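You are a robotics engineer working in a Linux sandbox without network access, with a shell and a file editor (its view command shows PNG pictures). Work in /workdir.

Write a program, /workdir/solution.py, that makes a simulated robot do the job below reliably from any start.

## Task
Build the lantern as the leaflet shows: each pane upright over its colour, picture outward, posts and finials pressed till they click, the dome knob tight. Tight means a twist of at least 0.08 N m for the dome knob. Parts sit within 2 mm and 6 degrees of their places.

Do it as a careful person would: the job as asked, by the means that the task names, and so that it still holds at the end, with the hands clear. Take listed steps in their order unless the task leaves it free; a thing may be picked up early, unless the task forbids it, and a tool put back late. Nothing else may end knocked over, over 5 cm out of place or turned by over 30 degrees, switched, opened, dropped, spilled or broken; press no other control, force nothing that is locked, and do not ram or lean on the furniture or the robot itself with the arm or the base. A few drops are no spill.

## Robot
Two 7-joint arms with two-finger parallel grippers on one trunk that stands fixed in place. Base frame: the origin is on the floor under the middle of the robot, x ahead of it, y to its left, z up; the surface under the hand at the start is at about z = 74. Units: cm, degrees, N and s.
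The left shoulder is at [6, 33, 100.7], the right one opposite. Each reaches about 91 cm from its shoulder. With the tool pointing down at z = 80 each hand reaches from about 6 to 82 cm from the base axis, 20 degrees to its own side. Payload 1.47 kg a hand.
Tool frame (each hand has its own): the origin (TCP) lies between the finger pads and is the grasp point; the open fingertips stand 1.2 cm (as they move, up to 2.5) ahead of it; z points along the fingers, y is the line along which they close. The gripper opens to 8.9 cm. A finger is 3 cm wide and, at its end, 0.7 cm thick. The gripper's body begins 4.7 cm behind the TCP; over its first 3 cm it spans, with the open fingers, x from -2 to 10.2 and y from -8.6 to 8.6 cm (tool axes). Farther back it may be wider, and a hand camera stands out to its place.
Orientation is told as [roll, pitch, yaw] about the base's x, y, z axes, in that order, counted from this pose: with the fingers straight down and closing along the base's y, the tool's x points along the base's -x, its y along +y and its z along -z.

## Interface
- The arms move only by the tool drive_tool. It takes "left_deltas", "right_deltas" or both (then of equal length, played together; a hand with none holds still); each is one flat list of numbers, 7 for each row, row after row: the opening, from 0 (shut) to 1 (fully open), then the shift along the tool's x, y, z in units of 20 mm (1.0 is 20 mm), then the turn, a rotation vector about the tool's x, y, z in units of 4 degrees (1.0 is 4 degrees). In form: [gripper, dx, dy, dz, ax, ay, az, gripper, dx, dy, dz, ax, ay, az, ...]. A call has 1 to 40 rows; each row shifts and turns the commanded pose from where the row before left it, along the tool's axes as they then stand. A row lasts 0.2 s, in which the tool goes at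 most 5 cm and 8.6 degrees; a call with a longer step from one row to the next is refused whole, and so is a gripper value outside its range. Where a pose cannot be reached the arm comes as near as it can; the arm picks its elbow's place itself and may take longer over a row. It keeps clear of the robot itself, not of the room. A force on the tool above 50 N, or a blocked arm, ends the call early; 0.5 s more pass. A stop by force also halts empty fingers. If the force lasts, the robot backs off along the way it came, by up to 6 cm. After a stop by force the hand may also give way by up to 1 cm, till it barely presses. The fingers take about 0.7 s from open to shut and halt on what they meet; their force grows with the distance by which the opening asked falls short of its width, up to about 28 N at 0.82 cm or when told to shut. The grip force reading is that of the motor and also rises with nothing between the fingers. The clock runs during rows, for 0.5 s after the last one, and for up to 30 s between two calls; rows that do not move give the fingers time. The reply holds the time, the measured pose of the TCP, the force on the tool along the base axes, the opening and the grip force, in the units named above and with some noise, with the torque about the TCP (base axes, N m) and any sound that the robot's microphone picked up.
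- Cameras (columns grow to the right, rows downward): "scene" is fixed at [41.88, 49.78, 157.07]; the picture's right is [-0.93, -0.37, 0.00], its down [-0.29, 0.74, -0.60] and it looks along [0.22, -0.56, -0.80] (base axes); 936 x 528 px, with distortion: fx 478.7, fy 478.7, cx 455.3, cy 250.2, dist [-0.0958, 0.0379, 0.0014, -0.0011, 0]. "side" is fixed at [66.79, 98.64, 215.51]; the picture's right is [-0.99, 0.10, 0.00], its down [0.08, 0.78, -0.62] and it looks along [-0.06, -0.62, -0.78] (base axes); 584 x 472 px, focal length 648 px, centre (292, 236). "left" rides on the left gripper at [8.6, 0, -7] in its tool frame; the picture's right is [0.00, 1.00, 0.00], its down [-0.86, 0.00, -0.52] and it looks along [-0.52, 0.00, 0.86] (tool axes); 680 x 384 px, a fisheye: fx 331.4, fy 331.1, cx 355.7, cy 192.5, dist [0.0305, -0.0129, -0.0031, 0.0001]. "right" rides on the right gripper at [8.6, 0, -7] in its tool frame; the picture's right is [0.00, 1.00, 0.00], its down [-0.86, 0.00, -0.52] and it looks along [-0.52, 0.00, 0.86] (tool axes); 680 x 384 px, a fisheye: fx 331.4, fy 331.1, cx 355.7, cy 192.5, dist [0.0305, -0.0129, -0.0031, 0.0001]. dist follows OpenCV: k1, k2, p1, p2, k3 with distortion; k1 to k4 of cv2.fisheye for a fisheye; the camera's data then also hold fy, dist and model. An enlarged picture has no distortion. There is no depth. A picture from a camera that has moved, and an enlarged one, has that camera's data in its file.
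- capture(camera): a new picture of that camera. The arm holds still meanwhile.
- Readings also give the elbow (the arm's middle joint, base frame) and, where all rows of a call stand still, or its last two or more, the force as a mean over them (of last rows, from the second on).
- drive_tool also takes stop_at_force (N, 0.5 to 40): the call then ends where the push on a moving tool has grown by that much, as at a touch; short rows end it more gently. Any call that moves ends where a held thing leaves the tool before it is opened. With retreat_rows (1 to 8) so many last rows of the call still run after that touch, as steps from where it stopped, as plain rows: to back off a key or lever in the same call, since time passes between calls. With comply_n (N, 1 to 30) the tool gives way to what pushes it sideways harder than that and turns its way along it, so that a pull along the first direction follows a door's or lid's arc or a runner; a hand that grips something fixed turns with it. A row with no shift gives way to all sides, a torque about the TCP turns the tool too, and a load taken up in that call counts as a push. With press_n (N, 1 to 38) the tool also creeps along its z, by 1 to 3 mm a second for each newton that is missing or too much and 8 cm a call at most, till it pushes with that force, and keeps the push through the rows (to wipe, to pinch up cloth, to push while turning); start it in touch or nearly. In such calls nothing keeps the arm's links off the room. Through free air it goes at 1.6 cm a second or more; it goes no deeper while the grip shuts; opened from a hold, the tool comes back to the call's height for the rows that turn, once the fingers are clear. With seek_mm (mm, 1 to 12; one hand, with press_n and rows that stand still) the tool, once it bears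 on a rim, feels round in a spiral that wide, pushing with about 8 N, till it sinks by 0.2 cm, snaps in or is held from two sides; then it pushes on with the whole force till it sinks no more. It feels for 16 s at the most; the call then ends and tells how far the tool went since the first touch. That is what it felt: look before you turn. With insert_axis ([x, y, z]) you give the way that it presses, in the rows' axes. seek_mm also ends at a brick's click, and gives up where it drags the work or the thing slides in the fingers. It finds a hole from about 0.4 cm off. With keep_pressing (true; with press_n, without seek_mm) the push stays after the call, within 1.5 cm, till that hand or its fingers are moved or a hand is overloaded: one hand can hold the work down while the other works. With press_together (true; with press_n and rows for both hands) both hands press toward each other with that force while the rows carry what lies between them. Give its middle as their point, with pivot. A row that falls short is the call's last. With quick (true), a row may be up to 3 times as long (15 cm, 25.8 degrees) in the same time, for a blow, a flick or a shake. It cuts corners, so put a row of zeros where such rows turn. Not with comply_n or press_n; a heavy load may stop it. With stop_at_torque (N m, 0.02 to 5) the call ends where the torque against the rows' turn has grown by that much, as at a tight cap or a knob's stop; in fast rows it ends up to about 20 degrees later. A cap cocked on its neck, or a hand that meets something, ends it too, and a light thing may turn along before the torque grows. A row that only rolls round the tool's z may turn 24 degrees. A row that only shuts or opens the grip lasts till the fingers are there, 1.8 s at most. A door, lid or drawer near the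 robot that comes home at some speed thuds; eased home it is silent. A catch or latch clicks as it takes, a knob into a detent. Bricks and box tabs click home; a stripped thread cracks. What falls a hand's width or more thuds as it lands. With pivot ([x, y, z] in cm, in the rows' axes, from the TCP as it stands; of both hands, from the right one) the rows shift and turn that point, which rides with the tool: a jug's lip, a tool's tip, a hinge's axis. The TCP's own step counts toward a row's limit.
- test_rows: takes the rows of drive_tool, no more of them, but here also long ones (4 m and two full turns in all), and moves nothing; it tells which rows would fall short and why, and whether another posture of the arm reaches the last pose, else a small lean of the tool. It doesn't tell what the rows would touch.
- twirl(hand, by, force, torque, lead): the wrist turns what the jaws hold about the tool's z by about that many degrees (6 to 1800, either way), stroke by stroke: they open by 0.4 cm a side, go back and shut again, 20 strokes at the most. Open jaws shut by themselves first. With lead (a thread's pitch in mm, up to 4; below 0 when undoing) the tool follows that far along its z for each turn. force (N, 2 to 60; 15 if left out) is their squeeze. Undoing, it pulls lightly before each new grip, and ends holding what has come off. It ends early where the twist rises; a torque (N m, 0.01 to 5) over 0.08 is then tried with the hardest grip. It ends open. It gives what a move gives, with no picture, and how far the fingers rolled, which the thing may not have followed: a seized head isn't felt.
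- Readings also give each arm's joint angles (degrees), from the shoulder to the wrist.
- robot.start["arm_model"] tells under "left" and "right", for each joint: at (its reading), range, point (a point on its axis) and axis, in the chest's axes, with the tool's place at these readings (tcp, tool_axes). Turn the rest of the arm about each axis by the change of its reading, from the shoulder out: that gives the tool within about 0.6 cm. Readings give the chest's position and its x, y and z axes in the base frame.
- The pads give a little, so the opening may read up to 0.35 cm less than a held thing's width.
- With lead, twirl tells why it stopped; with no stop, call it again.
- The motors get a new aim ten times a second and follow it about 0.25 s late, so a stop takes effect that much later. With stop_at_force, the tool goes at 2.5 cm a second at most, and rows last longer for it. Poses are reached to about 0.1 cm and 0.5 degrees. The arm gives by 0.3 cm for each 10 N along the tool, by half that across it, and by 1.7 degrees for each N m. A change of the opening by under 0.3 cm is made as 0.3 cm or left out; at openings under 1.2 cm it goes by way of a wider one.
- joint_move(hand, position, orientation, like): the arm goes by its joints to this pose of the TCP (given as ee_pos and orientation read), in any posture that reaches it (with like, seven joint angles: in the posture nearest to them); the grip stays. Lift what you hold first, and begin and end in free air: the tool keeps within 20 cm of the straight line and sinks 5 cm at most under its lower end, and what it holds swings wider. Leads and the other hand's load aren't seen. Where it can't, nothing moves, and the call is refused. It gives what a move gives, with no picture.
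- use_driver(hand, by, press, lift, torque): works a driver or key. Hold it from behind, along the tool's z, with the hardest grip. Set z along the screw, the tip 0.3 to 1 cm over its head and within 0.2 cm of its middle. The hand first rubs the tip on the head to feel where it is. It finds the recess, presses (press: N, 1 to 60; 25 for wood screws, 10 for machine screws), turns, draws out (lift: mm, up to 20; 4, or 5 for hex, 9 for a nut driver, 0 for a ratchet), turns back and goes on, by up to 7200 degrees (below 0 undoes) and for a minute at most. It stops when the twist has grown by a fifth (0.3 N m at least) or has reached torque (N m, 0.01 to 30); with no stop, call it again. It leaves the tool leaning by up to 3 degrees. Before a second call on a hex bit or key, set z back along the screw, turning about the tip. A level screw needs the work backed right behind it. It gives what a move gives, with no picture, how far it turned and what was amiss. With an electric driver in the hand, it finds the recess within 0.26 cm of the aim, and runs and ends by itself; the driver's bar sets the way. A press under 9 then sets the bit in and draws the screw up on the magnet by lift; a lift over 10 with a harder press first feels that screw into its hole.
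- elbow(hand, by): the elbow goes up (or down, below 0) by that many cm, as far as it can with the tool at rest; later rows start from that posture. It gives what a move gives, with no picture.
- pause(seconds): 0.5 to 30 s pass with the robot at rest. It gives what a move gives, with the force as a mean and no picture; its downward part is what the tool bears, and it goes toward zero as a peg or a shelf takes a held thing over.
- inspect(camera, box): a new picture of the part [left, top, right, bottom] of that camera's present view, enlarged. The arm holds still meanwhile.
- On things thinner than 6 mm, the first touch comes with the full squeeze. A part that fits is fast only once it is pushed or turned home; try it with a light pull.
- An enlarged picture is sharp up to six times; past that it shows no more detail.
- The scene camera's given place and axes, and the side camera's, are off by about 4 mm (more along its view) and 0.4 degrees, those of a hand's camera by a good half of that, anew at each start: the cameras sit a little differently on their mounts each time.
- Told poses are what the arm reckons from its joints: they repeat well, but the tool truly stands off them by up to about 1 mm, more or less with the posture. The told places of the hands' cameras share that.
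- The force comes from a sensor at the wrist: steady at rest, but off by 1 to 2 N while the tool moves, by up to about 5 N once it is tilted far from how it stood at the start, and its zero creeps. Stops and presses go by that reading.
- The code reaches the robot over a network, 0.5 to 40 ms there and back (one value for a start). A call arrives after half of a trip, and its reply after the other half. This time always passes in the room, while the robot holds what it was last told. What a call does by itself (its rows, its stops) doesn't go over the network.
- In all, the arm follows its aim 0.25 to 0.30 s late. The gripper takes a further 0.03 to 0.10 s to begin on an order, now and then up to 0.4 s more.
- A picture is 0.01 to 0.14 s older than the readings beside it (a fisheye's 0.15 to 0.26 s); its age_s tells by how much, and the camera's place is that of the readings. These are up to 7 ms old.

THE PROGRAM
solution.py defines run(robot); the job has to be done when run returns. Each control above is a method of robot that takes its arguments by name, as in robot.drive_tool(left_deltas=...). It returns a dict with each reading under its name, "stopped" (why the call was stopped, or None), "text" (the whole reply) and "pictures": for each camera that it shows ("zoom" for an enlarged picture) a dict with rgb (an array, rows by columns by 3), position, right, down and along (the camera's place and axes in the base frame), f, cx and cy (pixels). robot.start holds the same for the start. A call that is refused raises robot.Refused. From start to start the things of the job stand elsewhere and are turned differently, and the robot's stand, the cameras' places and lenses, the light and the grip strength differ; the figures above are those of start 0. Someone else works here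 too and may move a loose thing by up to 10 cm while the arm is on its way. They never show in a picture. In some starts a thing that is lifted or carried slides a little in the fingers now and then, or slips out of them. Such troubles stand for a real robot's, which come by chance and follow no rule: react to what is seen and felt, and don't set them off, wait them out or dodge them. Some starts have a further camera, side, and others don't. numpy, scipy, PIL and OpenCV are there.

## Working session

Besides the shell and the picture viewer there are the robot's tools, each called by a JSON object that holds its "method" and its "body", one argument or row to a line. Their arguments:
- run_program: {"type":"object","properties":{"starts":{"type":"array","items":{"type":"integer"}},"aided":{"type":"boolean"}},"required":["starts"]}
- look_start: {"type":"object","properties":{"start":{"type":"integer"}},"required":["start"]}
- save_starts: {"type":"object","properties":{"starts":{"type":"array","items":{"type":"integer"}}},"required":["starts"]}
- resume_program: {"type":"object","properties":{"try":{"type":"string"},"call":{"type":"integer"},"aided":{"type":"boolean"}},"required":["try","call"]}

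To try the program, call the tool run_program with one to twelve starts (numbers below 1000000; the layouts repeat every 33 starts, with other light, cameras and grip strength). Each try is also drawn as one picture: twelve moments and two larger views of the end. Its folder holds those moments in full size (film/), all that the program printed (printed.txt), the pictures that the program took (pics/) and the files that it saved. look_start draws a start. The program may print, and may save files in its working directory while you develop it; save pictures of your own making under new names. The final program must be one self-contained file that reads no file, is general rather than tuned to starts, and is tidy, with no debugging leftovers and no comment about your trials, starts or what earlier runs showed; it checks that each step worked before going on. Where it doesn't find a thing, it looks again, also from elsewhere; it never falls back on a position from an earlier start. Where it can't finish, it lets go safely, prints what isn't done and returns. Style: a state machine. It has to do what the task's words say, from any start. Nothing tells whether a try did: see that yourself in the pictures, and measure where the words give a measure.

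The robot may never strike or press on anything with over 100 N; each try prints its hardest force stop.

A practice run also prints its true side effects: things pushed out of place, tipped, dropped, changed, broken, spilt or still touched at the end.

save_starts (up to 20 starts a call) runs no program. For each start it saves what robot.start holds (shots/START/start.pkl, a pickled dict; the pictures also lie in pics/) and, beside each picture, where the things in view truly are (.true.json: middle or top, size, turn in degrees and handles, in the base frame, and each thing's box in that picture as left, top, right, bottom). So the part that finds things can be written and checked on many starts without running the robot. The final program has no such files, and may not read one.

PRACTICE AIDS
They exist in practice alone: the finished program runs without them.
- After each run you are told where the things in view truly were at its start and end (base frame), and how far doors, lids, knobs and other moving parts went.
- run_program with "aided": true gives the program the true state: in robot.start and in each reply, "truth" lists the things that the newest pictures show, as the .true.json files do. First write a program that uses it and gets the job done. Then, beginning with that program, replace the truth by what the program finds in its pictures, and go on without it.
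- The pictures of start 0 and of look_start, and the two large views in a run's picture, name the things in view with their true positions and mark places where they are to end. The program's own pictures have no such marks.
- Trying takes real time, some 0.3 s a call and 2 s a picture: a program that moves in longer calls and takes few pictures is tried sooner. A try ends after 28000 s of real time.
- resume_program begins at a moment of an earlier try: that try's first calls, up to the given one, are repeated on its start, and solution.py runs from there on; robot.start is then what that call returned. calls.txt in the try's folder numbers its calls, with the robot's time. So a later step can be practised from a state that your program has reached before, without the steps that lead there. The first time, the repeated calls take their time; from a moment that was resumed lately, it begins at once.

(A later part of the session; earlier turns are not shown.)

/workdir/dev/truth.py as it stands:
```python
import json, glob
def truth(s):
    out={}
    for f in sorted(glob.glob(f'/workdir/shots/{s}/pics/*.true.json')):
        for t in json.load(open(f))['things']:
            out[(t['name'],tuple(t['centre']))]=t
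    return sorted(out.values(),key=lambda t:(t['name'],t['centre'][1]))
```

```bash
cd /workdir/dev; cat src/50_bench.py; cat plantest.py; cat exp/trace.py
```

```text
# ---------------------------------------------------------------------------------------------
# What is known of the things on the table
# ---------------------------------------------------------------------------------------------

TABLE_HEIGHT = 74.0
GOOD_FIT = 0.3  # the share of an outline that has to lie on edges of the pictures
FAIR_FIT = 0.42  # that share for a thing whose place is open
SURE_FIT = 0.6  # the share at which a search need not go on


def boxes_of(things):
    return np.concatenate([NO_BOXES, *(thing.boxes for thing in things)])


def levelled(pose, height):
    """The pose set upright at this height."""
    return frame(spin(arc(pose[:3, 2], Z)) @ pose[:3, :3], (*pose[:2, 3], height))


def settled(pose):
    """The nearest rotation that has one side flat on the ground."""
    rotation = pose[:3, :3]
    up = max((*rotation.T, *-rotation.T), key=lambda axis: axis[2])
    return spin(arc(up, Z)) @ rotation


def resting(shape, rotation, spot):
    """The pose in which a part with this rotation touches the ground, its middle over the spot."""
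    if shape.profile:
        up, aside = rotation[2, 2], norm(rotation[2, :2])
        lowest = min(z * up - radius * aside for z, radius in shape.profile)
    else:
        lowest = heights(frame(rotation) @ shape.boxes)[0]
    return frame(rotation, spot - Z * lowest - flat(rotation @ shape.middle))


def is_at(part, pose, shift, turn):
    """Whether the part is within so many cm and degrees of the pose."""
    error = inv(pose) @ part.pose
    twist = angle(error[:3, 2], Z) if part.shape.profile else norm(spin_of(error[:3, :3]))
    return twist < turn and norm(part.middle - apply(pose, part.shape.middle)) < shift


class Bench:
    """The things on the table. A thing whose place is not known has no pose."""

    def __init__(self):
        self.table = Thing(TABLE, turned(0, Z * TABLE_HEIGHT))
        self.mat, self.leaflet = Thing(MAT), Thing(LEAFLET)
        self.base, self.roof = Thing(BASE, seat=np.eye(4)), Thing(ROOF)
        self.tea_light, self.knob = Thing(TEA_LIGHT), Thing(KNOB)
        self.posts = [Thing(POST) for _ in range(4)]
        self.finials = [Thing(FINIAL) for _ in range(4)]
        self.panes = {colour: Thing(PANE) for colour in PANE_HUES}
        self.racks = [Thing(POST_RACK), Thing(PANE_RACK), Thing(PANE_RACK)]
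        self.steps = [[self.tea_light], self.posts, *([pane] for pane in self.panes.values()),
                      [self.roof], self.finials, [self.knob]]
        self.things = [self.base, self.roof, *self.posts, self.leaflet, *self.racks,
                       *self.panes.values(), self.tea_light, self.knob, *self.finials]

    @property
    def mat_top(self):
        return self.table.pose[2, 3] + MAT_THICKNESS

    @property
    def host(self):
        """The part of the lantern that the next parts go onto."""
        return self.base if self.roof.seat is None else self.roof

    @property
    def members(self):
        return [thing for thing in self.things if thing.seat is not None]

    @property
    def step(self):
        """The parts that are left of the leaflet's next step."""
        left = ([part for part in step if part.seat is None] for step in self.steps)
        return next(filter(None, left), [])

    @property
    def finished(self):
        """The room that the finished lantern will take."""
        return Thing(LANTERN, self.base.pose)

    def known(self, *without):
        return [thing for thing in self.things if thing.pose is not None and thing not in without]

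    def blockers(self, *without):
        """The boxes of what may hide a thing from a camera."""
        return boxes_of(self.known(self.leaflet, *without))

    def scene(self, part):
        """The corners of the part and of what it goes onto."""
        return np.concatenate([self.host.corners, part.corners])

    def ceiling(self, things):
        """A height that none of the things comes up to but the leaflet, wherever they stand."""
        if self.mat.pose is None:
            return TABLE_HEIGHT + 30
        tops = [heights(thing.boxes)[1] for thing in things if thing is not self.leaflet]
        return max(self.mat_top + 11.5, *tops)

    def set_height(self, mat_top):
        rise = Z * (mat_top - self.mat_top)
        self.table.pose, self.mat.pose = moved(self.table.pose, rise), moved(self.mat.pose, rise)

    def ground(self, points):
        """The height of the mat or the table under the points."""
        on_mat = (np.abs(apply(np.linalg.inv(self.mat.boxes[0]), points)[..., :2]) < 1).all(-1)
        return self.table.pose[2, 3] + MAT_THICKNESS * on_mat

    def seat_pose(self, seat):
        return self.host.pose @ inv(self.host.seat) @ seat

    def free_seats(self, part):
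        """For each place that the part may go to, the farthest first, its seats there."""
        corners = [apply(quarter, (CORNER, CORNER, 0)) for quarter in QUARTERS]
        corners.sort(key=lambda corner: -apply(self.base.pose, corner) @ (1, 0.1, 0))
        if part in self.posts:
            places, turns = [corner + Z * 2.0 for corner in corners], SIDES.values()
        elif part in self.finials:
            places, turns = [corner + Z * 12.6 for corner in corners], ANY_TURN
        elif part is self.roof:
            places, turns = [Z * 11.2], SIDES.values()
        elif part in (self.tea_light, self.knob):
            places, turns = [Z * (15.8 if part is self.knob else 1.0)], ANY_TURN
        else:
            side = next(SIDES[colour] for colour, pane in self.panes.items() if pane is part)
            places, turns = [CORNER * level(side) + Z * 2.0], [side]
        return [[turned(turn, place) for turn in turns] for place in places
                if all(norm(member.seat[:3, 3] - place) > 0.5 for member in self.members)]

    def free_spots(self, part):
        """Places on the mat with room around them, also beside the finished lantern."""
        obstacles = np.concatenate([boxes_of(self.known(part)), grown(self.finished.boxes, 4.5)])
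        spots = apply(self.mat.pose, [(x, y, MAT_THICKNESS) for x in np.arange(-13, 14, 2)
                                      for y in np.arange(-30, 31, 2.5)])
        room = column(1.4, 1.4, 0.0, 3.0)[None]
        return [spot for spot in spots if clearance(turned(0, spot) @ room, obstacles) > 2.2]

    def slots(self, pane):
        """Poses in the racks at which the pane would not meet another one."""
        others = boxes_of(other for other in self.known(pane) if other.shape is PANE)
        poses = [rack.pose @ turned(turn, (0, y, 0.6)) for rack in self.racks[1:]
                 if rack.pose is not None for y in np.linspace(-5.4, 5.4, 10) for turn in (0, 180)]
        return [pose for pose in poses if clearance(grown(pose @ PANE.boxes, 0.6), others) > 0]

    def move_lantern(self, host_pose):
        self.host.pose = host_pose
        for member in self.members:
            member.pose = self.seat_pose(member.seat)

    def fit_lantern(self, views, enough=GOOD_FIT):
        """Corrects the lantern's pose by views of it. Tells whether they show it there."""
        host = self.host
        before = host.pose
        self.move_lantern(levelled(before, self.mat_top + host.seat[2, 3]))
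        guides = [host] + [post for post in self.posts if post.seat is not None and host is self.base]
        sigma = (0.3, 0.3, 0.15, 0.4, 0.4, 1.5)
        found = refine(guides, views, self.blockers(*guides), host.pose, sigma) > enough
        self.move_lantern(host.pose if found else before)
        return found

    def align(self, own, other):
        """Finds the lantern in one view and moves the other to agree. Gives those that show it."""
        if not self.fit_lantern([own]):
            raise Trouble("the lantern is not where it was")
        host = self.host.pose
        if not self.fit_lantern([other]):
            return [own]
        other.tool = host @ inv(self.host.pose) @ other.tool
        self.move_lantern(host)
        return [own, other]

    def fit_loose(self, thing, views):
        """Corrects a loose thing's pose by views of it. Tells whether it is still in its place."""
        before = thing.pose
        lean = 2.5 if thing.fallen or thing.shape in (PANE, TEA_LIGHT) else 0.7
        support = refine([thing], views, self.blockers(thing), turned(0, thing.middle),
                         (0.35, 0.35, 0.05, lean, lean, 6))
        self.tidy(thing)
        return (support > FAIR_FIT and is_at(thing, before, 1.0, 20)
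                and angle(thing.pose[:3, 0], before[:3, 0]) < 20)

    def fit_held(self, hand, views):
        """Finds how the part sits in the hand's fingers."""
        part, fits = hand.part, []
        pivot = backed(hand.pose, 1.0 - fingertip(hand.width))
        for slide in (1.0, 3.0, 6.0):
            part.pose = hand.pose @ hand.hold
            sigma = (0.3 * slide, 0.12, 0.4 * slide, 0.7, 3.0 * slide, 0.7)
            support = refine([part], views, self.blockers(part), pivot, sigma)
            fits.append((support - 0.02 * slide, part.pose))
        support, part.pose = max(fits, key=lambda fit: fit[0])
        if support < GOOD_FIT:
            raise Trouble(f"the {part.shape.name} is not to be made out in the fingers")
        if part.shape is PANE:
            read_picture(part, views, self.blockers(part))
        hand.hold = inv(hand.pose) @ part.pose

    def sits(self, part, seat, height, view):
        """Whether the view shows the part so high over this seat."""
        self.fit_lantern([view])
        expected = moved(self.seat_pose(seat), Z * height)
        seen = Thing(part.shape, expected)
        support = refine([seen], [view], self.blockers(part), frame(expected[:3, :3], seen.middle),
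                         (0.15, 0.15, 0.15, 1.5, 1.5, 1.5))
        return support > GOOD_FIT and is_at(seen, expected, 0.35, 5)

    def tidy(self, thing):
        """Sets a thing flat on the ground if it nearly is. A round thing that lies gets its x axis
        turned down, one that stands gets it turned ahead."""
        shape, axis = thing.shape, thing.pose[:3, 2]
        if shape.profile:
            rotation = axes(np.cross(Z, axis), axis) if thing.lies else spin(arc(Z, axis))
            thing.pose = frame(rotation, thing.pose[:3, 3])
        if shape.tint and not (shape.profile and thing.lies):
            for height in (self.table.pose[2, 3], self.mat_top):
                pose = resting(shape, settled(thing.pose), flat(thing.middle) + Z * height)
                if is_at(thing, pose, 0.4, 8 if shape.profile else 2.5):
                    thing.pose = pose

    def is_possible(self, part):
        """Whether the part can be where it seems to be: on something, and not in another part."""
        others = self.known(part)
        parts = boxes_of(other for other in others if other.shape.tint and other is not self.host)
        return (clearance(part.boxes, boxes_of([self.table, self.mat, *others])) < 0.7
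                and clearance(turned(0, part.middle) @ box((-0.4,) * 3, (0.4,) * 3)[None], parts) > 0)

    def guesses(self, thing, chart, near):
        """For each place where the thing may be, the starts of a fit; the likeliest place first."""
        shape = thing.shape
        if thing.pose is not None and shape.tint:
            yield [(thing.pose, ASKEW)]
        if shape is PANE and self.slots(thing):
            yield [(pose, IN_SLOT) for pose in self.slots(thing)]
        for stance in STANCES[shape.name]:
            for place in itertools.islice(chart.places(stance, near), 3):
                yield [(place @ start, sigma) for start, sigma in stance.starts]
        if thing in self.step:
            yield [(self.seat_pose(seats[0]), ASKEW) for seats in self.free_seats(thing)]
        if shape.tint and thing.seat is None:
            for clue in itertools.islice(chart.clues(shape.tint, self.base.middle), 5):
                yield chart.hunt(shape, clue)

    def find(self, thing, chart, enough=FAIR_FIT, near=None):
        """Looks for the thing in the chart till a fit is good enough, and takes the best one."""
        ground = self.table.pose[2, 3] if thing is self.mat else self.ground(chart.points)
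        chart.points[..., 2] = ground + (0.0 if thing.seat is None else thing.seat[2, 3])
        best, pose = FAIR_FIT, thing.pose
        for starts in self.guesses(thing, chart, near):
            support = best_fit(thing, starts, chart.views, self.blockers(thing))
            self.tidy(thing)
            loose = thing.shape.tint and thing.seat is None
            if support > best and (not loose or self.is_possible(thing)):
                best, pose = support, thing.pose
            if best > enough:
                break
        thing.pose = pose
        return best > FAIR_FIT

    def find_lantern(self, chart):
        """Looks for the lantern, first where it was. Tells whether it was found."""
        host, before = self.host, self.host.pose
        if before is not None and self.fit_lantern(chart.views, SURE_FIT):
            return True
        for member in self.members:
            member.pose = None
        found = self.find(host, chart, SURE_FIT)
        if found and host is self.roof:
            host.pose = min((host.pose @ quarter for quarter in QUARTERS),
                            key=lambda pose: angle(pose[:3, 0], before[:3, 0]))
        if found or before is not None:
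            self.move_lantern(levelled(host.pose if found else before, self.mat_top + host.seat[2, 3]))
        return found

    def find_bearings(self, chart):
        if not (self.find(self.mat, chart) and self.find_lantern(chart)):
            raise Trouble("the mat or the lantern is not to be seen")

    def survey(self, views):
        """Finds every thing in views of the whole table. Tells which were not found."""
        chart = Chart(views)
        self.find_bearings(chart)
        known = self.known(self.leaflet, *self.members)
        for thing in known:
            if not self.fit_loose(thing, views) or thing.shape.tint and not self.is_possible(thing):
                thing.pose = None
        for thing in self.known():
            chart.cover(thing)
        for thing in self.things:
            near = self.mat.middle + 25 * X if thing is self.leaflet else None
            if thing is self.racks[0] and not known and self.posts[0].pose is not None:
                near = self.posts[0].middle
            if thing.pose is None and self.find(thing, chart, SURE_FIT if known else FAIR_FIT, near):
                chart.cover(thing)
        self.tell_panes_apart(views)
        return [thing for thing in self.things if thing.pose is None]

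    def tell_panes_apart(self, views):
        """Deals the poses of the loose panes out to the colours that their pictures have."""
        loose = {colour: pane for colour, pane in self.panes.items() if pane.seat is None}
        hues = [np.zeros(3) if pane.pose is None else read_picture(pane, views, self.blockers(pane))
                for pane in loose.values()]
        order = max(itertools.permutations(loose), key=lambda colours: sum(
            hue @ PANE_HUES[colour] for hue, colour in zip(hues, colours)))
        for colour, pose in zip(order, [pane.pose for pane in loose.values()]):
            loose[colour].pose = pose

    def find_again(self, part, views):
        """Looks for a part near its last place in close views of that place."""
        last = part.middle
        chart = Chart(views, last[:2] - 9, last[:2] + 9)
        for other in self.known(part):
            chart.cover(other)
        if len(views) < 2 or not self.find(part, chart, SURE_FIT + 0.15):
            part.pose = None
            raise Trouble(f"the {part.shape.name} is not where it was")
        if part.shape is PANE:
            read_picture(part, views, self.blockers(part))
"""offline: plan every step of every layout with true poses and a kinematic stand-in for the robot"""
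import sys; sys.path.insert(0,'/workdir/dev')
from off import *
from truth import truth
import core
class Fake:
    class Refused(Exception): pass
    def __init__(s,n):
        s.start=pickle.load(open(f'/workdir/shots/{n}/start.pkl','rb')); s.r=dict(s.start); s.hands={}; s.tests=0; s.swings=0
    def capture(s,camera): return s.r
    def walk(s,kw):
        (k,rows),=[(k,v) for k,v in kw.items() if k.endswith('deltas')]
        h=s.hands[k[:-7]]; p=h.pose; q=h.joints; worst=0; ok=True
        for r in np.reshape(rows,(-1,7)):
            goal=p@frame(spin(r[4:]*4),r[1:4]*2)
            for g in blend(p,goal,shift=8,turn=20):
                q2=h.chain.solve(g,q)
                if q2 is None: ok=False
                else: q=q2
                if abs(q[6])>195: ok=False
            p=goal
        return h,p,q,r[0],ok
    def drive_tool(s,**kw):
        h,p,q,o,ok=s.walk(kw)
        s.r=dict(s.r); n=h.name
        s.r[n+'_ee_pos']=p[:3,3]; s.r[n+'_orientation']=Rotation.from_matrix(p[:3,:3]@TOOL_DOWN).as_euler('xyz',degrees=True); s.r[n+'_joint angles']=q
        s.r[n+'_finger_gap']=o*8.9; s.r['stopped']=None
        return s.r
    def joint_move(s,hand,position,orientation,like):
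        h=s.hands[hand]; p=frame(Rotation.from_euler('xyz',orientation,degrees=True).as_matrix()@TOOL_DOWN,position); q=h.chain.solve(p,np.array(like,float))
        s.r=dict(s.r); s.r[hand+'_ee_pos']=position; s.r[hand+'_orientation']=orientation; s.r[hand+'_joint angles']=q; s.swings+=1; return s.r
    def test_rows(s,**kw):
        s.tests+=1
        return {'text':'ok' if s.walk(kw)[-1] else 'fall short'}
def setup(n):
    F=Fake(n); link=Link(F); B=Bench(); P=Pilot(link,B); F.hands={h.name:h for h in P.hands}
    T=truth(n); g=[t for t in T if t['name']=='green pane'][0]['centre']; b=np.array([round(g[0]+11.2),round(g[1]-16.3),74.8])
    B.base.pose=turned(0,b); B.mat.pose=turned(0,b+[-2.5,0,-0.8]); B.leaflet.pose=turned(0,b+[17,0,-0.8])
    B.racks[0].pose=turned(0,b+[10,-21.5,0]); B.racks[1].pose=turned(0,b+[-11,21.5,0]); B.racks[2].pose=turned(0,b+[5,21.5,0])
    posts=iter(B.posts); fin=iter(B.finials); rng=np.random.default_rng(n)
    for t in T:
        c=np.array(t['centre']); nm=t['name']
        if nm=='grooved post': next(posts).pose=turned(0,(*c[:2],76.3))
        elif nm.endswith('pane'): B.panes[nm.split()[0]].pose=turned(180,(*c[:2],75.4))
        elif nm=='lantern roof': B.roof.pose=turned(t['yaw'],(*c[:2],74.8))
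        elif nm in('corner finial','dome knob','battery tea light'):
            th={'d':B.knob,'b':B.tea_light}.get(nm[0]) or next(fin)
            R=spin(Z*(t['yaw']+rng.choice([0,90,180,270])))@spin(Y*t['tilt'])
            th.pose=frame(R,c-R@Z*t['size'][2]/2); B.tidy(th)
    return F,link,B,P,Planner(P,B),b
def describe(job):
    t=job.part.pose@inv(job.grasp.hold); g=job.tool(0)
    return f"{job.aim.name[0]}:{job.part.shape.name[:4]}:{job.hand.name[0].upper()}[{angle(t[:3,2],-Z):.0f}°/{heading(t[:3,0]):.0f}>{angle(g[:3,2],-Z):.0f}°/{heading(g[:3,0]):.0f} c{job.grasp.cost:.1f}]"
TOPS=[]
def do(job,P,B,pl):
    h,part,giver=job.hand,job.part,P.holder
    if not h.part:
        h.opening=job.grasp.opening; P.follow(h,job.way); lift=pl.lift(part); grip=part.pose@inv(job.grasp.hold)
        h.drive(blend(h.pose,grip)); h.grip(job.grasp.width)
        h.part,h.hold,h.held_width=part,job.grasp.hold,job.grasp.width
        if giver: giver.let_go(giver.width+1.6,10)
        else: h.shift(Z*lift)
    low,high=job.heights
    f=P.follow; P.follow=lambda hand,way: (hand.part and TOPS.append(np.mean([heights(w@hand.load)[0]-74.8 for w in way])),f(hand,way))
    try: P.travel(h,job.tool(high),leeway(job.tool(low)))
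    finally: P.follow=f
    if job.aim is Aim.OFFER: return
    h.drive(blend(h.pose,job.tool(low))); h.let_go(job.grasp.opening,APPROACH); part.pose=job.goal
    if job.seat is not None: part.seat=job.seat
    elif part.shape.profile and not part.lies: part.pose=levelled(job.goal,74.8)
    B.tidy(part)
def build(part,P,B,pl,out,b,every=False):
    for k in range(5):
        t1=time.time(); j=next(filter(None,(m(part) for m in (pl.joining,pl.standing_up,pl.offering,pl.moving))),None); dt=time.time()-t1
        if not j: out.append('NONE:'+part.shape.name+str((part.middle-b).round(0))+f'{dt:.0f}s'); return False
        usual=j.aim is Aim.JOIN and j.grasp.cost<0.1 or j.aim is Aim.SET_DOWN and part.lies and j.grasp.cost<1.2 and angle(j.goal[:3,2],Z)<30
        if every or not usual or dt>4: out.append(describe(j)+(f'{dt:.0f}s' if dt>4 else ''))
        do(j,P,B,pl)
        if j.seat is not None: return True
    out.append('LOOP'); return False
if __name__=='__main__':
  for n in map(int,sys.argv[1:]):
    F,link,B,P,pl,b=setup(n); out=[]; t0=time.time(); TOPS.clear()
    try:
        for step in B.steps:
            if step is B.posts:
                for small in (*B.finials,B.knob):
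                    if pl.hemmed_in(small):
                        j=pl.moving(small); out.append(f'clear{(small.middle-b)[:2].round(0)}'+('' if j else 'NONE'))
                        if j: do(j,P,B,pl)
            for part in sorted(step,key=lambda p:norm(flat(p.middle))):
                if build(part,P,B,pl,out,b) and HANDLING[part.shape.name].fastened:
                    gs=list(top_grasps(KNOB,[0]) if part is B.knob else pressing_grasps(part.shape)); r=next(pl.grips(part,gs,0.25),None)
                    if r is None: out.append('NOFASTEN')
                    elif r[1].cost>0: out.append(f'press{r[1].cost*5:.0f}')
    except Trouble as e: out.append(f'TROUBLE {e} {part.shape.name}')
    print(n,b[:2],f'{time.time()-t0:.0f}s tests {F.tests} swings {F.swings} carries {len(TOPS)} h {np.mean(TOPS):.1f}',' '.join(out),flush=True)
import pickle, os, time, sys, traceback
np.set_printoptions(precision=2,suppress=True,linewidth=200)
os.makedirs('keep',exist_ok=True)
class G: b=None; state='init'; calls=0; views=[]; log=open('keep/log.txt','w'); t0=time.time(); stop=None; cpu=0
def log(*a):
    t=G.b.link.readings.get('t',0) if G.b else 0
    print(f'{G.calls:4d} {t:6.1f}',*a,file=G.log,flush=True)
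def snapshot():
    b=G.b; B=b.bench; j=b.job
    return dict(things=[(t.pose,t.seat) for t in (B.table,B.mat,*B.things)],state=G.state,call=G.calls,
        hands={h.name:dict(pose=h.pose,width=h.width,mount=h.mount,gain=h.gain,hold=h.hold,joints=h.joints,parked=h.parked,opening=h.opening,part=B.things.index(h.part) if h.part else None) for h in b.pilot.hands},
        job=j and dict(hand=j.hand.name,part=B.things.index(j.part),grasp=vars(j.grasp),goal=j.goal,seat=j.seat),fast=[t.fast for t in B.things],truth=b.link.readings.get('truth'))
def wrapm(cls,name,after):
    f=getattr(cls,name) if cls else globals()[name]
    def g(*a,**k):
        t=time.time(); r=f(*a,**k); after(r,time.time()-t,*a,**k); return r
    if cls: setattr(cls,name,g)
    else: globals()[name]=g
def _view(r,dt,v,pic,hand):
    G.views.append(dict(data={k:x for k,x in G.pic.items() if k!='rgb'},focal=pic['f'],hand=hand.name,snap=snapshot())); log(f'   view {len(G.views)-1} {hand.name} f={pic["f"]:.0f}')
wrapm(View,'__init__',_view)
def _call(r,dt,link,name,**k):
    G.calls+=1
    if name in('capture','inspect'): G.pic=r['pictures']['zoom' if name=='inspect' else k['camera']]
    if r.get('heard'): log('   HEARD',r['heard'])
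    if r.get('stopped'): log('   stopped',name,str(r['stopped'])[:150])
    if name=='test_rows' and 'fall short' in r['text']: log('   test:',r['text'][:230])
    if name=='twirl': log('   twirl',r.get('fingers rolled'),r.get(k['hand']+'_ee_pos'),r.get(k['hand']+'_force'),r.get(k['hand']+'_finger_gap'))
wrapm(Link,'call',_call)
_refine=refine
def refine(things,views,blockers,pivot,sigma,*a,**k):
    before=things[0].pose; s=_refine(things,views,blockers,pivot,sigma,*a,**k)
    if sys._getframe(1).f_code.co_name!='best_fit':
        e=inv(pivot)@things[0].pose@inv(before)@pivot
        log(f'   fit {things[0].shape.name} x{len(views)} support {s:.2f}',e[:3,3],spin_of(e[:3,:3]).round(1))
    return s
_feel=Hand.feel_down
def feel(h,depth,limit,**k):
    z=h.pose[2,3]; p=h.pose[:2,3]; c=G.calls; r=_feel(h,depth,limit,**k); log(f'   feel {depth:.2f} left {r:.2f} z {h.pose[2,3]:.2f} force',h.force.round(1),'aside',h.pose[:2,3]-p,'calls',G.calls-c); return r
Hand.feel_down=feel
wrapm(Hand,'grip',lambda r,dt,h,o: log(f'   grip {o:.2f} -> {h.width:.2f}',h.force.round(1)))
wrapm(Pilot,'fly',lambda r,dt,p,h,g,*a: log(f'   fly {h.name} {r} {dt:.0f}s',g[:3,3].round(1),f'lean {angle(g[:3,2],-Z):.0f} cam {heading(g[:3,0]):.0f}',h.joints.round(0),f'slack {h.chain.slack(g):.1f}'))
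wrapm(Bench,'find_again',lambda r,dt,B,t,v: log(f'   found {t.shape.name}',t.middle,f'tilt {t.tilt:.0f} heading {heading(t.pose[:3,2]):.0f} {dt:.1f}s'))
def _survey(r,dt,B,v):
    log('   survey missing',[t.shape.name for t in r],f'{dt:.0f}s')
    log('     '+' | '.join(f'{t.shape.name[:6]} {t.middle.round(1).tolist()} t{t.tilt:.0f} h{heading(t.pose[:3,2 if t.lies else 0]):.0f}' for t in [B.mat]+B.known() if t.seat is None or t is B.base))
    G.views[-1]['after']=snapshot()
wrapm(Bench,'survey',_survey)
wrapm(Pilot,'follow',lambda r,dt,p,h,w: log(f'   follow {h.name} {len(w)} rows top {max(x[2,3] for x in w):.0f}',w[-1][:3,3].round(1),h.joints.round(0)))
for _n in ('joining','standing_up','offering','moving'):
    wrapm(Planner,_n,lambda r,dt,p,t,_n=_n: (r or dt>1) and log(f'   plan {_n} {t.shape.name} {bool(r)} {dt:.0f}s'))
_bf=best_fit
def best_fit(thing,starts,views,blockers):
    s=_bf(thing,starts,views,blockers)
    if G.b and G.b.failures: log(f'     guess {thing.shape.name} n{len(starts)} {s:.2f}',thing.middle.round(1),f't{thing.tilt:.0f}')
    return s
def _wrap_state(name):
    f=getattr(Builder,name)
    def g(b):
        G.b=b; G.state=name; j=b.job
        log(name.upper(),f'[{time.time()-G.t0:.0f}s]',*((j.part.shape.name,j.hand.name,j.aim.name,j.goal[:3,3].round(1),f'cost {j.grasp.cost:.1f} lean {angle(j.grasp.hold[2,:3],-Z):.0f} w {j.grasp.width}') if name=='pick' else ()))
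        if G.stop and G.stop(b,name): return State.DONE
        try: return f(b)
        except Trouble as e: log('!! TROUBLE',e); save(); raise
    setattr(Builder,name,g)
for s in State:
    if s is not State.DONE: _wrap_state(s.name.lower())
def save(): pickle.dump(dict(views=G.views,last=snapshot()),open('keep/trace.pkl','wb'))
_run=run
def run(robot):
    try: _run(robot)
    except Exception: log(traceback.format_exc()); raise
    finally: save(); print(f'[{G.calls} calls, {len(G.views)} views, {time.time()-G.t0:.0f}s real, t={G.b.link.readings["t"]:.0f}]')
```

```bash
cd /workdir; cat dev/exp/limit.py; cat dev/build.py; python3 dev/build.py dev/exp/trace.py dev/exp/limit.py; wc -l solution.py; ls runs | tail -5; cat dev/off.py
```

```text
G.stop=lambda b,name: b.failures>=3
"""python3 dev/build.py [experiment.py]: joins dev/src/*.py (and an experiment) into solution.py"""
import glob, sys
text=''.join(open(f).read() for f in sorted(glob.glob('/workdir/dev/src/*.py')))
open('/workdir/dev/core.py','w').write(text)
for extra in sys.argv[1:]:
    text+='\n\n'+open(extra).read()
open('/workdir/solution.py','w').write(text.rstrip()+'\n')
compile(text,'solution.py','exec')
2359 solution.py
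024_start350
024_start355
024_start360
025_start2
025_start5
"""offline helpers"""
import sys,pickle,json,glob,time; sys.path.insert(0,'/workdir/dev')
from core import *
from montage import montage
np.set_printoptions(precision=3,suppress=True,linewidth=200)
class FH:
    def __init__(s,name,pose,mount=None,opening=8.9): s.name=name; s.side=1 if name=='left' else -1; s.pose=pose; s.mount=np.eye(4) if mount is None else mount; s.width=opening; s.gain=np.ones(3); s.part=None
def loadkeep(path):
    d=pickle.load(open(path,'rb')); hands={}; out=[]
    for v in d['views']:
        if v['hand']:
            h=hands.setdefault(v['hand'],FH(v['hand'],v['tool'],v['mount'])); h.pose=v['tool']; h.width=v.get('opening') or 0.0
            if v.get('gain') is not None: h.gain=v['gain']
            w=View(v['data'],h); w.tag=v.get('tag'); w.rgb=v['data']['rgb']; w.width=h.width; out.append(w)
    d['hands']=hands
    return out,d
def draw(v,things,blockers=NO_BOXES,im=None,col=(255,0,255),r=1,scale=1):
    if im is None: im=cv2.resize(v.picture['rgb'][:,:,::-1],None,fx=scale,fy=scale,interpolation=cv2.INTER_CUBIC)
    for t in things:
        others=[o.boxes for o in things if o is not t]
        for tint,pts,n,px in outline(t,v,np.concatenate([blockers,*others])):
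            for u in (v.pixels(pts)+.5)*scale-.5: cv2.circle(im,(int(round(u[0]*16)),int(round(u[1]*16))),int(16*r),col,-1,cv2.LINE_AA,4)
    return im
def delta(a,b):
    e=inv(a)@b; return np.r_[e[:3,3],spin_of(e[:3,:3])]
def orth(v,O,e1,e2,a,b,ppc,grid=0.5):
    A=np.arange(a[0],a[1],1/ppc)+0.5/ppc; B=np.arange(b[0],b[1],1/ppc)+0.5/ppc
    G=np.asarray(O,float)+A[None,:,None]*e1+B[:,None,None]*e2
    px=v.pixels(G); im=sample(v.picture['rgb'],px)[:,:,::-1].copy(); im[~v.shows(px,0)]=0
    for g in np.arange(np.ceil(a[0]/grid)*grid,a[1],grid): im[::3,min(im.shape[1]-1,int((g-a[0])*ppc))]=(255,255,0) if abs(g)>1e-6 else (255,0,255)
    for g in np.arange(np.ceil(b[0]/grid)*grid,b[1],grid): im[min(im.shape[0]-1,int((g-b[0])*ppc)),::3]=(255,255,0) if abs(g)>1e-6 else (255,0,255)
    return im
class Trace:
    def __init__(s,folder):
        s.folder=folder; d=pickle.load(open(f'{folder}/keep/trace.pkl','rb')); s.views=d['views']; s.last=d['last']; s.index={}
        for f in sorted(glob.glob(f'{folder}/pics/*.json')):
            if f.endswith('.true.json'): continue
            j=json.load(open(f)); s.index.setdefault(s.key(j),[]).append(f[:-5]+'.png')
        s.hands={n:FH(n,np.eye(4)) for n in('left','right')}
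    def key(s,j): return (j['f'],j['cx'],j['cy'],j.get('age_s'),*np.round(j['position'],2))
    def bench(s,snap):
        if isinstance(snap,int): snap=s.views[snap]['snap']
        B=Bench()
        for t,(p,seat) in zip((B.table,B.mat,*B.things),snap['things']): t.pose,t.seat=None if p is None else rigid(p),seat
        for n,h in snap['hands'].items():
            H=s.hands[n]; H.pose,H.width,H.mount,H.gain,H.hold=h['pose'],h['width'],h['mount'],h['gain'],h['hold']; H.part=None if h['part'] is None else B.things[h['part']]
        j=snap['job']; B.part=j and B.things[j['part']]; B.job=j
        return B
    def view(s,i):
        v=s.views[i]; h=v['snap']['hands'][v['hand']]; H=s.hands[v['hand']]; keep=H.pose,H.width,H.part
        H.pose,H.width=h['pose'],h['width']; H.part=None if h['part'] is None else Thing(Bench().things[h['part']].shape,h['pose']@h['hold'])
        pic={**v['data'],'rgb':cv2.imread(s.index[s.key(v['data'])][0])[:,:,::-1].copy()}
        if 'model' not in pic:
            j=v['snap']['job']; focal=v.get('focal') or FINEST*norm(apply(h['pose'],LENS[:3,3])-apply(v['snap']['things'][2+j['part']][0],(0,0,1))) if j else 1e9
            pic=reduced(pic,focal)
        w=View(pic,H); H.pose,H.width,H.part=keep
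        return w

def spy(out):
    """records the supports of refine calls"""
    import core
    if not hasattr(core,'_refine'): core._refine=core.refine
    def r(things,views,*a,**k):
        x=core._refine(things,views,*a,**k); out.append((things[0].shape.name,len(views),round(x,2))); return x
    core.refine=r
def joins(T): return [i for i,v in enumerate(T.views[:-1]) if v['snap']['state']=='join' and v['hand']==v['snap']['job']['hand'] and T.views[i+1]['hand']!=v['hand']]
def replay_join(T,i):
    B=T.bench(i); own,other=T.view(i),T.view(i+1); h=own.hand; other.fingers=h.pose@gripper(h.width); before=B.part.pose; out=[]; spy(out)
    try: B.fit_held(h,B.align(own,other))
    except Trouble as e: out.append(str(e))
    return B,own,other,before,out
def fitsize(im,n=680): return cv2.resize(im,(n,int(n*im.shape[0]/im.shape[1])))
def overlay(v,th,B,n=680,r=1):
    return draw(v,th,B.blockers(*th),r=r,scale=n/v.picture['rgb'].shape[1])
```

{"method": "run_program", "body": {
  "starts": [333,335,348],
  "aided": true
}}

```text
start 333: the program ran to its end; ended at 1534 s after 915 calls; force stops 0; side effects: none; picture: runs/026_start333/film.png
truly, at the start (base frame, cm): battery tea light middle [67.6, 3.1, 76.6], turned -74.0 degrees; blue pane middle [58.8, 17.3, 80.3], turned -90.0 degrees; green pane middle [42.8, 17.3, 80.3], turned -90.0 degrees; yellow pane middle [58.8, 27.7, 80.3], turned -90.0 degrees; red pane middle [42.8, 27.7, 80.3], turned -90.0 degrees; lantern roof middle [52.0, -25.2, 77.6], turned -90.0 degrees; grooved post middle [64.0, -12.7, 80.8], turned -90.0 degrees; grooved post middle [64.0, -17.9, 80.8], turned -90.0 degrees; grooved post middle [64.0, -23.1, 80.8], turned -90.0 degrees; grooved post middle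 [64.0, -28.3, 80.8], turned -90.0 degrees; corner finial middle [33.9, -14.3, 74.9], turned 117.0 degrees; corner finial middle [36.4, 7.4, 75.7], turned 102.0 degrees; corner finial middle [43.6, -3.2, 75.7], turned -21.0 degrees; corner finial middle [41.5, -6.9, 75.7], turned 2.0 degrees; dome knob middle [49.2, -13.3, 76.2], turned -44.0 degrees; front pane rack middle [43.0, 22.5, 75.9], turned -90.0 degrees
truly, at the end (base frame, cm): battery tea light middle [53.9, 1.0, 77.6], turned 48.0 degrees; blue pane middle [58.5, 1.1, 81.7], turned 91.0 degrees; green pane middle [53.8, 5.7, 81.7], turned -180.0 degrees; yellow pane middle [53.9, -3.7, 81.7], turned 1.0 degrees; red pane middle [49.2, 0.9, 81.7], turned -89.0 degrees; lantern roof middle [53.8, 1.0, 88.8], turned 1.0 degrees; grooved post middle [58.6, 5.7, 81.3], turned 0.0 degrees; grooved post middle [58.6, -3.7, 81.3], turned 1.0 degrees; grooved post middle [49.2, 5.6, 81.3], turned -179.0 degrees; grooved post middle [49.2, -3.8, 81.3], turned 1.0 degrees; corner finial middle [33.9, -14.3, 74.9], turned 120.0 degrees; corner finial middle [58.5, 5.8, 88.9], turned 18.0 degrees; corner finial middle [42.2, -14.4, 75.7], turned -21.0 degrees; corner finial middle [41.5, -6.9, 75.7], turned 2.0 degrees; dome knob middle [49.2, -13.3, 76.2], turned -44.0 degrees; green project board middle [51.5, 1.0, 74.4], turned -90.0 degrees
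pick: the fingers met something on their way
pick: the fingers met something on their way
pick: the fingers met something on their way
pick: the fingers met something on their way
pick: the fingers met something on their way
[915 calls, 139 views, 1622s real, t=1534]

start 335: the program ran to its end; ended at 2083 s after 1264 calls; force stops 0; side effects: none; picture: runs/026_start335/film.png
truly, at the start (base frame, cm): battery tea light middle [42.2, 9.6, 76.6], turned -21.0 degrees; blue pane middle [63.8, 22.3, 80.3], turned -90.0 degrees; green pane middle [47.8, 22.3, 80.3], turned -90.0 degrees; yellow pane middle [63.8, 32.7, 80.3], turned -90.0 degrees; red pane middle [47.8, 32.7, 80.3], turned -90.0 degrees; lantern roof middle [57.0, -20.2, 77.6], turned -90.0 degrees; grooved post middle [69.0, -7.7, 80.8], turned -90.0 degrees; grooved post middle [69.0, -12.9, 80.8], turned -90.0 degrees; grooved post middle [69.0, -18.1, 80.8], turned -90.0 degrees; grooved post middle [69.0, -23.3, 80.8], turned -90.0 degrees; corner finial middle [71.0, 1.0, 75.7], turned -31.0 degrees; corner finial middle [48.4, 10.9, 75.7], turned 17.0 degrees; corner finial middle [48.5, 3.7, 75.7], turned 15.0 degrees; corner finial middle [59.6, -6.3, 75.7], turned -38.0 degrees; dome knob middle [48.0, -6.9, 76.2], turned 29.0 degrees; front pane rack middle [48.0, 27.5, 75.9], turned -90.0 degrees
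truly, at the end (base frame, cm): battery tea light middle [59.2, 6.1, 77.6], turned -169.0 degrees; blue pane middle [63.8, 6.1, 81.7], turned 90.0 degrees; green pane middle [59.2, 10.8, 81.7], turned -180.0 degrees; yellow pane middle [59.2, 1.3, 81.7], turned 0.0 degrees; red pane middle [54.5, 6.1, 81.7], turned -90.0 degrees; lantern roof middle [59.1, 6.1, 88.8], turned 1.0 degrees; grooved post middle [63.8, 10.8, 81.3], turned -179.0 degrees; grooved post middle [54.5, 1.3, 81.3], turned 1.0 degrees; grooved post middle [54.4, 10.7, 81.3], turned 1.0 degrees; grooved post middle [63.9, 1.4, 81.3], turned 0.0 degrees; corner finial middle [63.7, 10.9, 88.9], turned 74.0 degrees; corner finial middle [71.5, 2.8, 75.7], turned 17.0 degrees; corner finial middle [63.9, 1.5, 88.9], turned -32.0 degrees; corner finial middle [54.3, 10.7, 88.9], turned -160.0 degrees; dome knob middle [48.0, -6.9, 76.2], turned 29.0 degrees; back pane rack middle [63.8, 27.5, 75.9], turned -89.0 degrees
join: the post slipped out of the fingers
join: the finial slipped out of the fingers
choose: the finial is not to be seen or not to be gripped
choose: the finial is not to be seen or not to be gripped
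choose: the finial is not to be seen or not to be gripped
[1264 calls, 177 views, 2337s real, t=2083]

start 348: the program ran to its end; ended at 499 s after 296 calls; force stops 1, the hardest at 53 N; side effects: ln post is still touched; picture: runs/026_start348/film.png
truly, at the start (base frame, cm): battery tea light middle [28.7, -23.9, 76.3], turned 79.0 degrees; blue pane middle [53.8, 12.3, 80.3], turned -90.0 degrees; green pane middle [37.8, 12.3, 80.3], turned -90.0 degrees; yellow pane middle [53.8, 22.7, 80.3], turned -90.0 degrees; red pane middle [37.8, 22.7, 80.3], turned -90.0 degrees; lantern roof middle [44.8, -34.6, 77.6], turned 17.0 degrees; grooved post middle [59.0, -17.7, 80.8], turned -90.0 degrees; grooved post middle [59.0, -22.9, 80.8], turned -90.0 degrees; grooved post middle [59.0, -28.1, 80.8], turned -90.0 degrees; grooved post middle [59.0, -33.3, 80.8], turned -90.0 degrees; corner finial middle [35.3, 2.2, 75.7], turned 48.0 degrees; corner finial middle [32.4, -2.5, 75.7], turned -59.0 degrees; corner finial middle [32.5, -12.8, 75.7], turned -9.0 degrees; corner finial middle [31.9, -30.6, 75.7], turned -1.0 degrees; dome knob middle [39.7, -18.2, 76.2], turned 135.0 degrees; front pane rack middle [38.0, 17.5, 75.9], turned -90.0 degrees
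truly, at the end (base frame, cm): battery tea light middle [48.9, -3.9, 77.6], turned -129.0 degrees; blue pane middle [53.8, 12.3, 80.3], turned -90.0 degrees; green pane middle [37.8, 12.3, 80.3], turned -90.0 degrees; yellow pane middle [53.8, 22.7, 80.3], turned -90.0 degrees; red pane middle [37.8, 22.7, 80.3], turned -90.0 degrees; lantern roof middle [44.8, -34.6, 77.6], turned 17.0 degrees; grooved post middle [53.2, 2.0, 77.6], turned -3.0 degrees; grooved post middle [53.8, 0.8, 83.9], turned 179.0 degrees; grooved post middle [59.0, -28.1, 80.8], turned -90.0 degrees; grooved post middle [59.0, -33.3, 80.8], turned -90.0 degrees; corner finial middle [35.3, 2.2, 75.7], turned 48.0 degrees; corner finial middle [32.4, -2.5, 75.7], turned -59.0 degrees; corner finial middle [32.5, -12.8, 75.7], turned -9.0 degrees; corner finial middle [31.9, -30.6, 75.7], turned -1.0 degrees; dome knob middle [39.7, -18.2, 76.2], turned 135.0 degrees; lantern base middle [49.0, -4.0, 75.8], turned -90.0 degrees
join: the post slipped out of the fingers
join: the post does not go in
join: the right hand falls short of its goal
[296 calls, 46 views, 611s real, t=499]
```

```bash
cd /workdir; grep -n "TROUBLE" runs/026_start333/keep/log.txt; n=$(grep -n "TROUBLE" runs/026_start333/keep/log.txt | head -1 | cut -d: -f1); sed -n "$((n-16)),$((n+50))p" runs/026_start333/keep/log.txt | cut -c1-260
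```

```text
461: 613  950.3 !! TROUBLE the fingers met something on their way
521: 666 1061.3 !! TROUBLE the fingers met something on their way
648: 808 1305.5 !! TROUBLE the fingers met something on their way
707: 860 1409.0 !! TROUBLE the fingers met something on their way
766: 915 1534.3 !! TROUBLE the fingers met something on their way
 600  918.4    follow right 11 rows top 98 [ 40.7 -18.6  86.4] [-36.   2.  51. 133.  15.  61.  37.]
 600  918.4    fly right True 3s [ 40.7 -18.6  86.4] lean 20 cam -30 [-36.   2.  51. 133.  15.  61.  37.] slack 27.5
 601  918.4    view 84 right f=856
 603  922.6    follow right 14 rows top 94 [ 39.6 -11.   93.6] [-22. -18.  52. 133.  17.  59. -10.]
 603  922.6    fly right True 3s [ 39.6 -11.   93.6] lean 0 cam 30 [-22. -18.  52. 133.  17.  59. -10.] slack 27.9
 604  922.6    view 85 right f=1075
 604  922.6    found finial [ 33.53 -14.61  74.89] tilt 86 heading 31 0.1s
 604  922.6    plan offering finial False 6s
 606  935.9    follow right 25 rows top 113 [ 33.9 -30.  113.3] [-51. -52.  18. 131.  40. 100.  90.]
 606  935.9    fly right True 8s [ 33.9 -30.  113.3] lean 26 cam -123 [-51. -52.  18. 131.  40. 100.  90.] slack 28.4
 607  935.9    plan moving finial True 8s
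 607  935.9 PICK [1055s] finial left SET_DOWN [38.5 -2.4 75.7] cost 1.7 lean 90 w 1.75
 608  941.8    follow left 20 rows top 113 [ 32.4 -15.3  82.8] [ 18.  37.  52. 106. -40.  57. -60.]
 609  941.8    view 86 left f=648
 609  941.8    fit finial x1 support 0.86 [ 0.08 -0.02  0.02] [ 0.7 -0.5  0.6]
 612  947.9    grip 3.15 -> 3.20 [-0.2 -0.4  6.4]
 613  950.3 !! TROUBLE the fingers met something on their way
 613  950.3 RECOVER [1065s]
 623  964.4    follow left 19 rows top 113 [ 33.9  31.9 113.3] [  94.  -92.  -28.  129.  -45.  110. -175.]
 623  964.4    fly left True 3s [ 33.9  31.9 113.3] lean 26 cam 123 [  94.  -92.  -28.  129.  -45.  110. -175.] slack 28.0
 623  964.4 SURVEY [1074s]
 625  968.8    follow right 12 rows top 114 [ 30.9 -29.3 111.6] [-67. -70.  29. 130.  36. 108. 140.]
 625  968.8    fly right True 3s [ 30.9 -29.3 111.6] lean 8 cam 180 [-67. -70.  29. 130.  36. 108. 140.] slack 27.7
 626  968.8    view 87 right f=331
 628  976.0    follow right 29 rows top 112 [ 46.7 -29.3 108.7] [-22. -44.  24. 146.  25.  41. -13.]
 628  976.0    fly right True 6s [ 46.7 -29.3 108.7] lean 36 cam -0 [-22. -44.  24. 146.  25.  41. -13.] slack 33.9
 629  976.0    view 88 right f=331
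 631  979.4    follow right 10 rows top 109 [ 46.7  -7.3 108.7] [-29. -42.  56. 130.  24.  44.  17.]
 631  979.4    fly right True 3s [ 46.7  -7.3 108.7] lean 36 cam -0 [-29. -42.  56. 130.  24.  44.  17.] slack 26.3
 632  979.4    view 89 right f=331
 634  985.8    follow right 22 rows top 113 [ 33.9 -30.  113.3] [-44. -50.  15. 132.  37.  97.  94.]
 634  985.8    fly right True 3s [ 33.9 -30.  113.3] lean 26 cam -123 [-44. -50.  15. 132.  37.  97.  94.] slack 28.4
 636  990.6    follow left 14 rows top 114 [ 30.9  -5.3 111.6] [ 119.  -12.  -52.  101.  -17.   84. -111.]
 636  990.6    fly left True 3s [ 30.9  -5.3 111.6] lean 8 cam 180 [ 119.  -12.  -52.  101.  -17.   84. -111.] slack 14.5
 637  990.6    view 90 left f=331
 639  993.8    follow left 9 rows top 112 [ 26.9  10.7 103.6] [104. -51. -35. 138. -34.  86. -98.]
 639  993.8    fly left True 2s [ 26.9  10.7 103.6] lean 8 cam 180 [104. -51. -35. 138. -34.  86. -98.] slack 31.1
 640  993.8    view 91 left f=331
 642  997.0    follow left 9 rows top 112 [ 30.9  24.7 111.6] [  94.  -66.  -30.  128.  -37.  108. -114.]
 642  997.0    fly left True 2s [ 30.9  24.7 111.6] lean 8 cam 180 [  94.  -66.  -30.  128.  -37.  108. -114.] slack 27.2
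 643  997.0    view 92 left f=331
 645 1004.2    follow left 29 rows top 112 [ 46.7  16.7 108.7] [ 52. -33. -19. 137. -40.  49.  53.]
 645 1004.2    fly left True 4s [ 46.7  16.7 108.7] lean 36 cam -0 [ 52. -33. -19. 137. -40.  49.  53.] slack 30.7
 646 1004.2    view 93 left f=331
 646 1004.2      guess mat n1 0.87 [51.5  1.  74.4] t0
 646 1004.2    fit roof x7 support 0.73 [ 0.04 -0.06  0.11] [0.3 0.1 0.1]
 646 1004.2    fit post rack x7 support 0.60 [ 0.07  0.04 -0.05] [ 0.4 -1.1 -0.2]
 646 1004.2    fit pane rack x7 support 0.75 [ 0.03 -0.03  0.02] [0.  0.1 0. ]
 646 1004.2    fit pane rack x7 support 0.80 [-0.09 -0.02 -0.  ] [0.1 1.2 0.1]
 646 1004.2    fit dome knob x7 support 0.87 [ 0.02 -0.02 -0.04] [ 0.8 -0.6  0.3]
 646 1004.2    fit finial x7 support 0.87 [-0.12  0.09  0.1 ] [ 0.5 -0.2  0.5]
 646 1004.2    fit finial x7 support 0.78 [ 0.   -0.    0.03] [ 0.7 -2.3 -0.3]
 646 1004.2    fit finial x7 support 0.88 [ 0.01 -0.02 -0.05] [ 1.   0.2 -0.1]
 646 1004.2    fit finial x7 support 0.79 [-0.04  0.06  0.08] [ 0.2  0.3 -4.3]
 646 1004.2    survey missing [] 2s
 646 1004.2      mat [51.5, 1.0, 74.4] t0 h0 | base [54.0, 1.0, 75.9] t0 h1 | leafle [83.4, -3.5, 87.7] t0 h0 | post r [64.3, -20.5, 75.5] t2 h180 | pane r [59.1, 22.5, 75.2] t0 h-0 | pane r [42.9, 22.5, 75.2] t2 h0 | dome k [49.7, -12.8, 76.3] t91 h-134 | fin
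 646 1004.2 CHOOSE [1106s]
 648 1012.3    follow left 22 rows top 113 [ 33.9  31.9 113.3] [ 23. -54. -23. 134.   2.  80. 129.]
 648 1012.3    fly left True 4s [ 33.9  31.9 113.3] lean 26 cam 123 [ 23. -54. -23. 134.   2.  80. 129.] slack 28.0
 650 1017.5    follow right 19 rows top 113 [ 40.7 -18.7  86.3] [-24.   2.  39. 133.  15.  61.  36.]
 650 1017.5    fly right True 3s [ 40.7 -18.7  86.3] lean 20 cam -30 [-24.   2.  39. 133.  15.  61.  36.] slack 27.5
 651 1017.5    view 94 right f=862
 653 1025.9    follow right 35 rows top 94 [ 34.6 -14.6  88.9] [  -2.   -5.   29.  134.   12.   69. -160.]
 653 1025.9    fly right True 4s [ 34.6 -14.6  88.9] lean 20 cam 180 [  -2.   -5.   29.  134.   12.   69. -160.] slack 28.1
 654 1025.9    view 95 right f=876
 654 1025.9      guess finial n1 0.78 [ 33.6 -14.6  74.9] t87
 654 1025.9    found finial [ 33.56 -14.6   74.91] tilt 87 heading 31 0.1s
```

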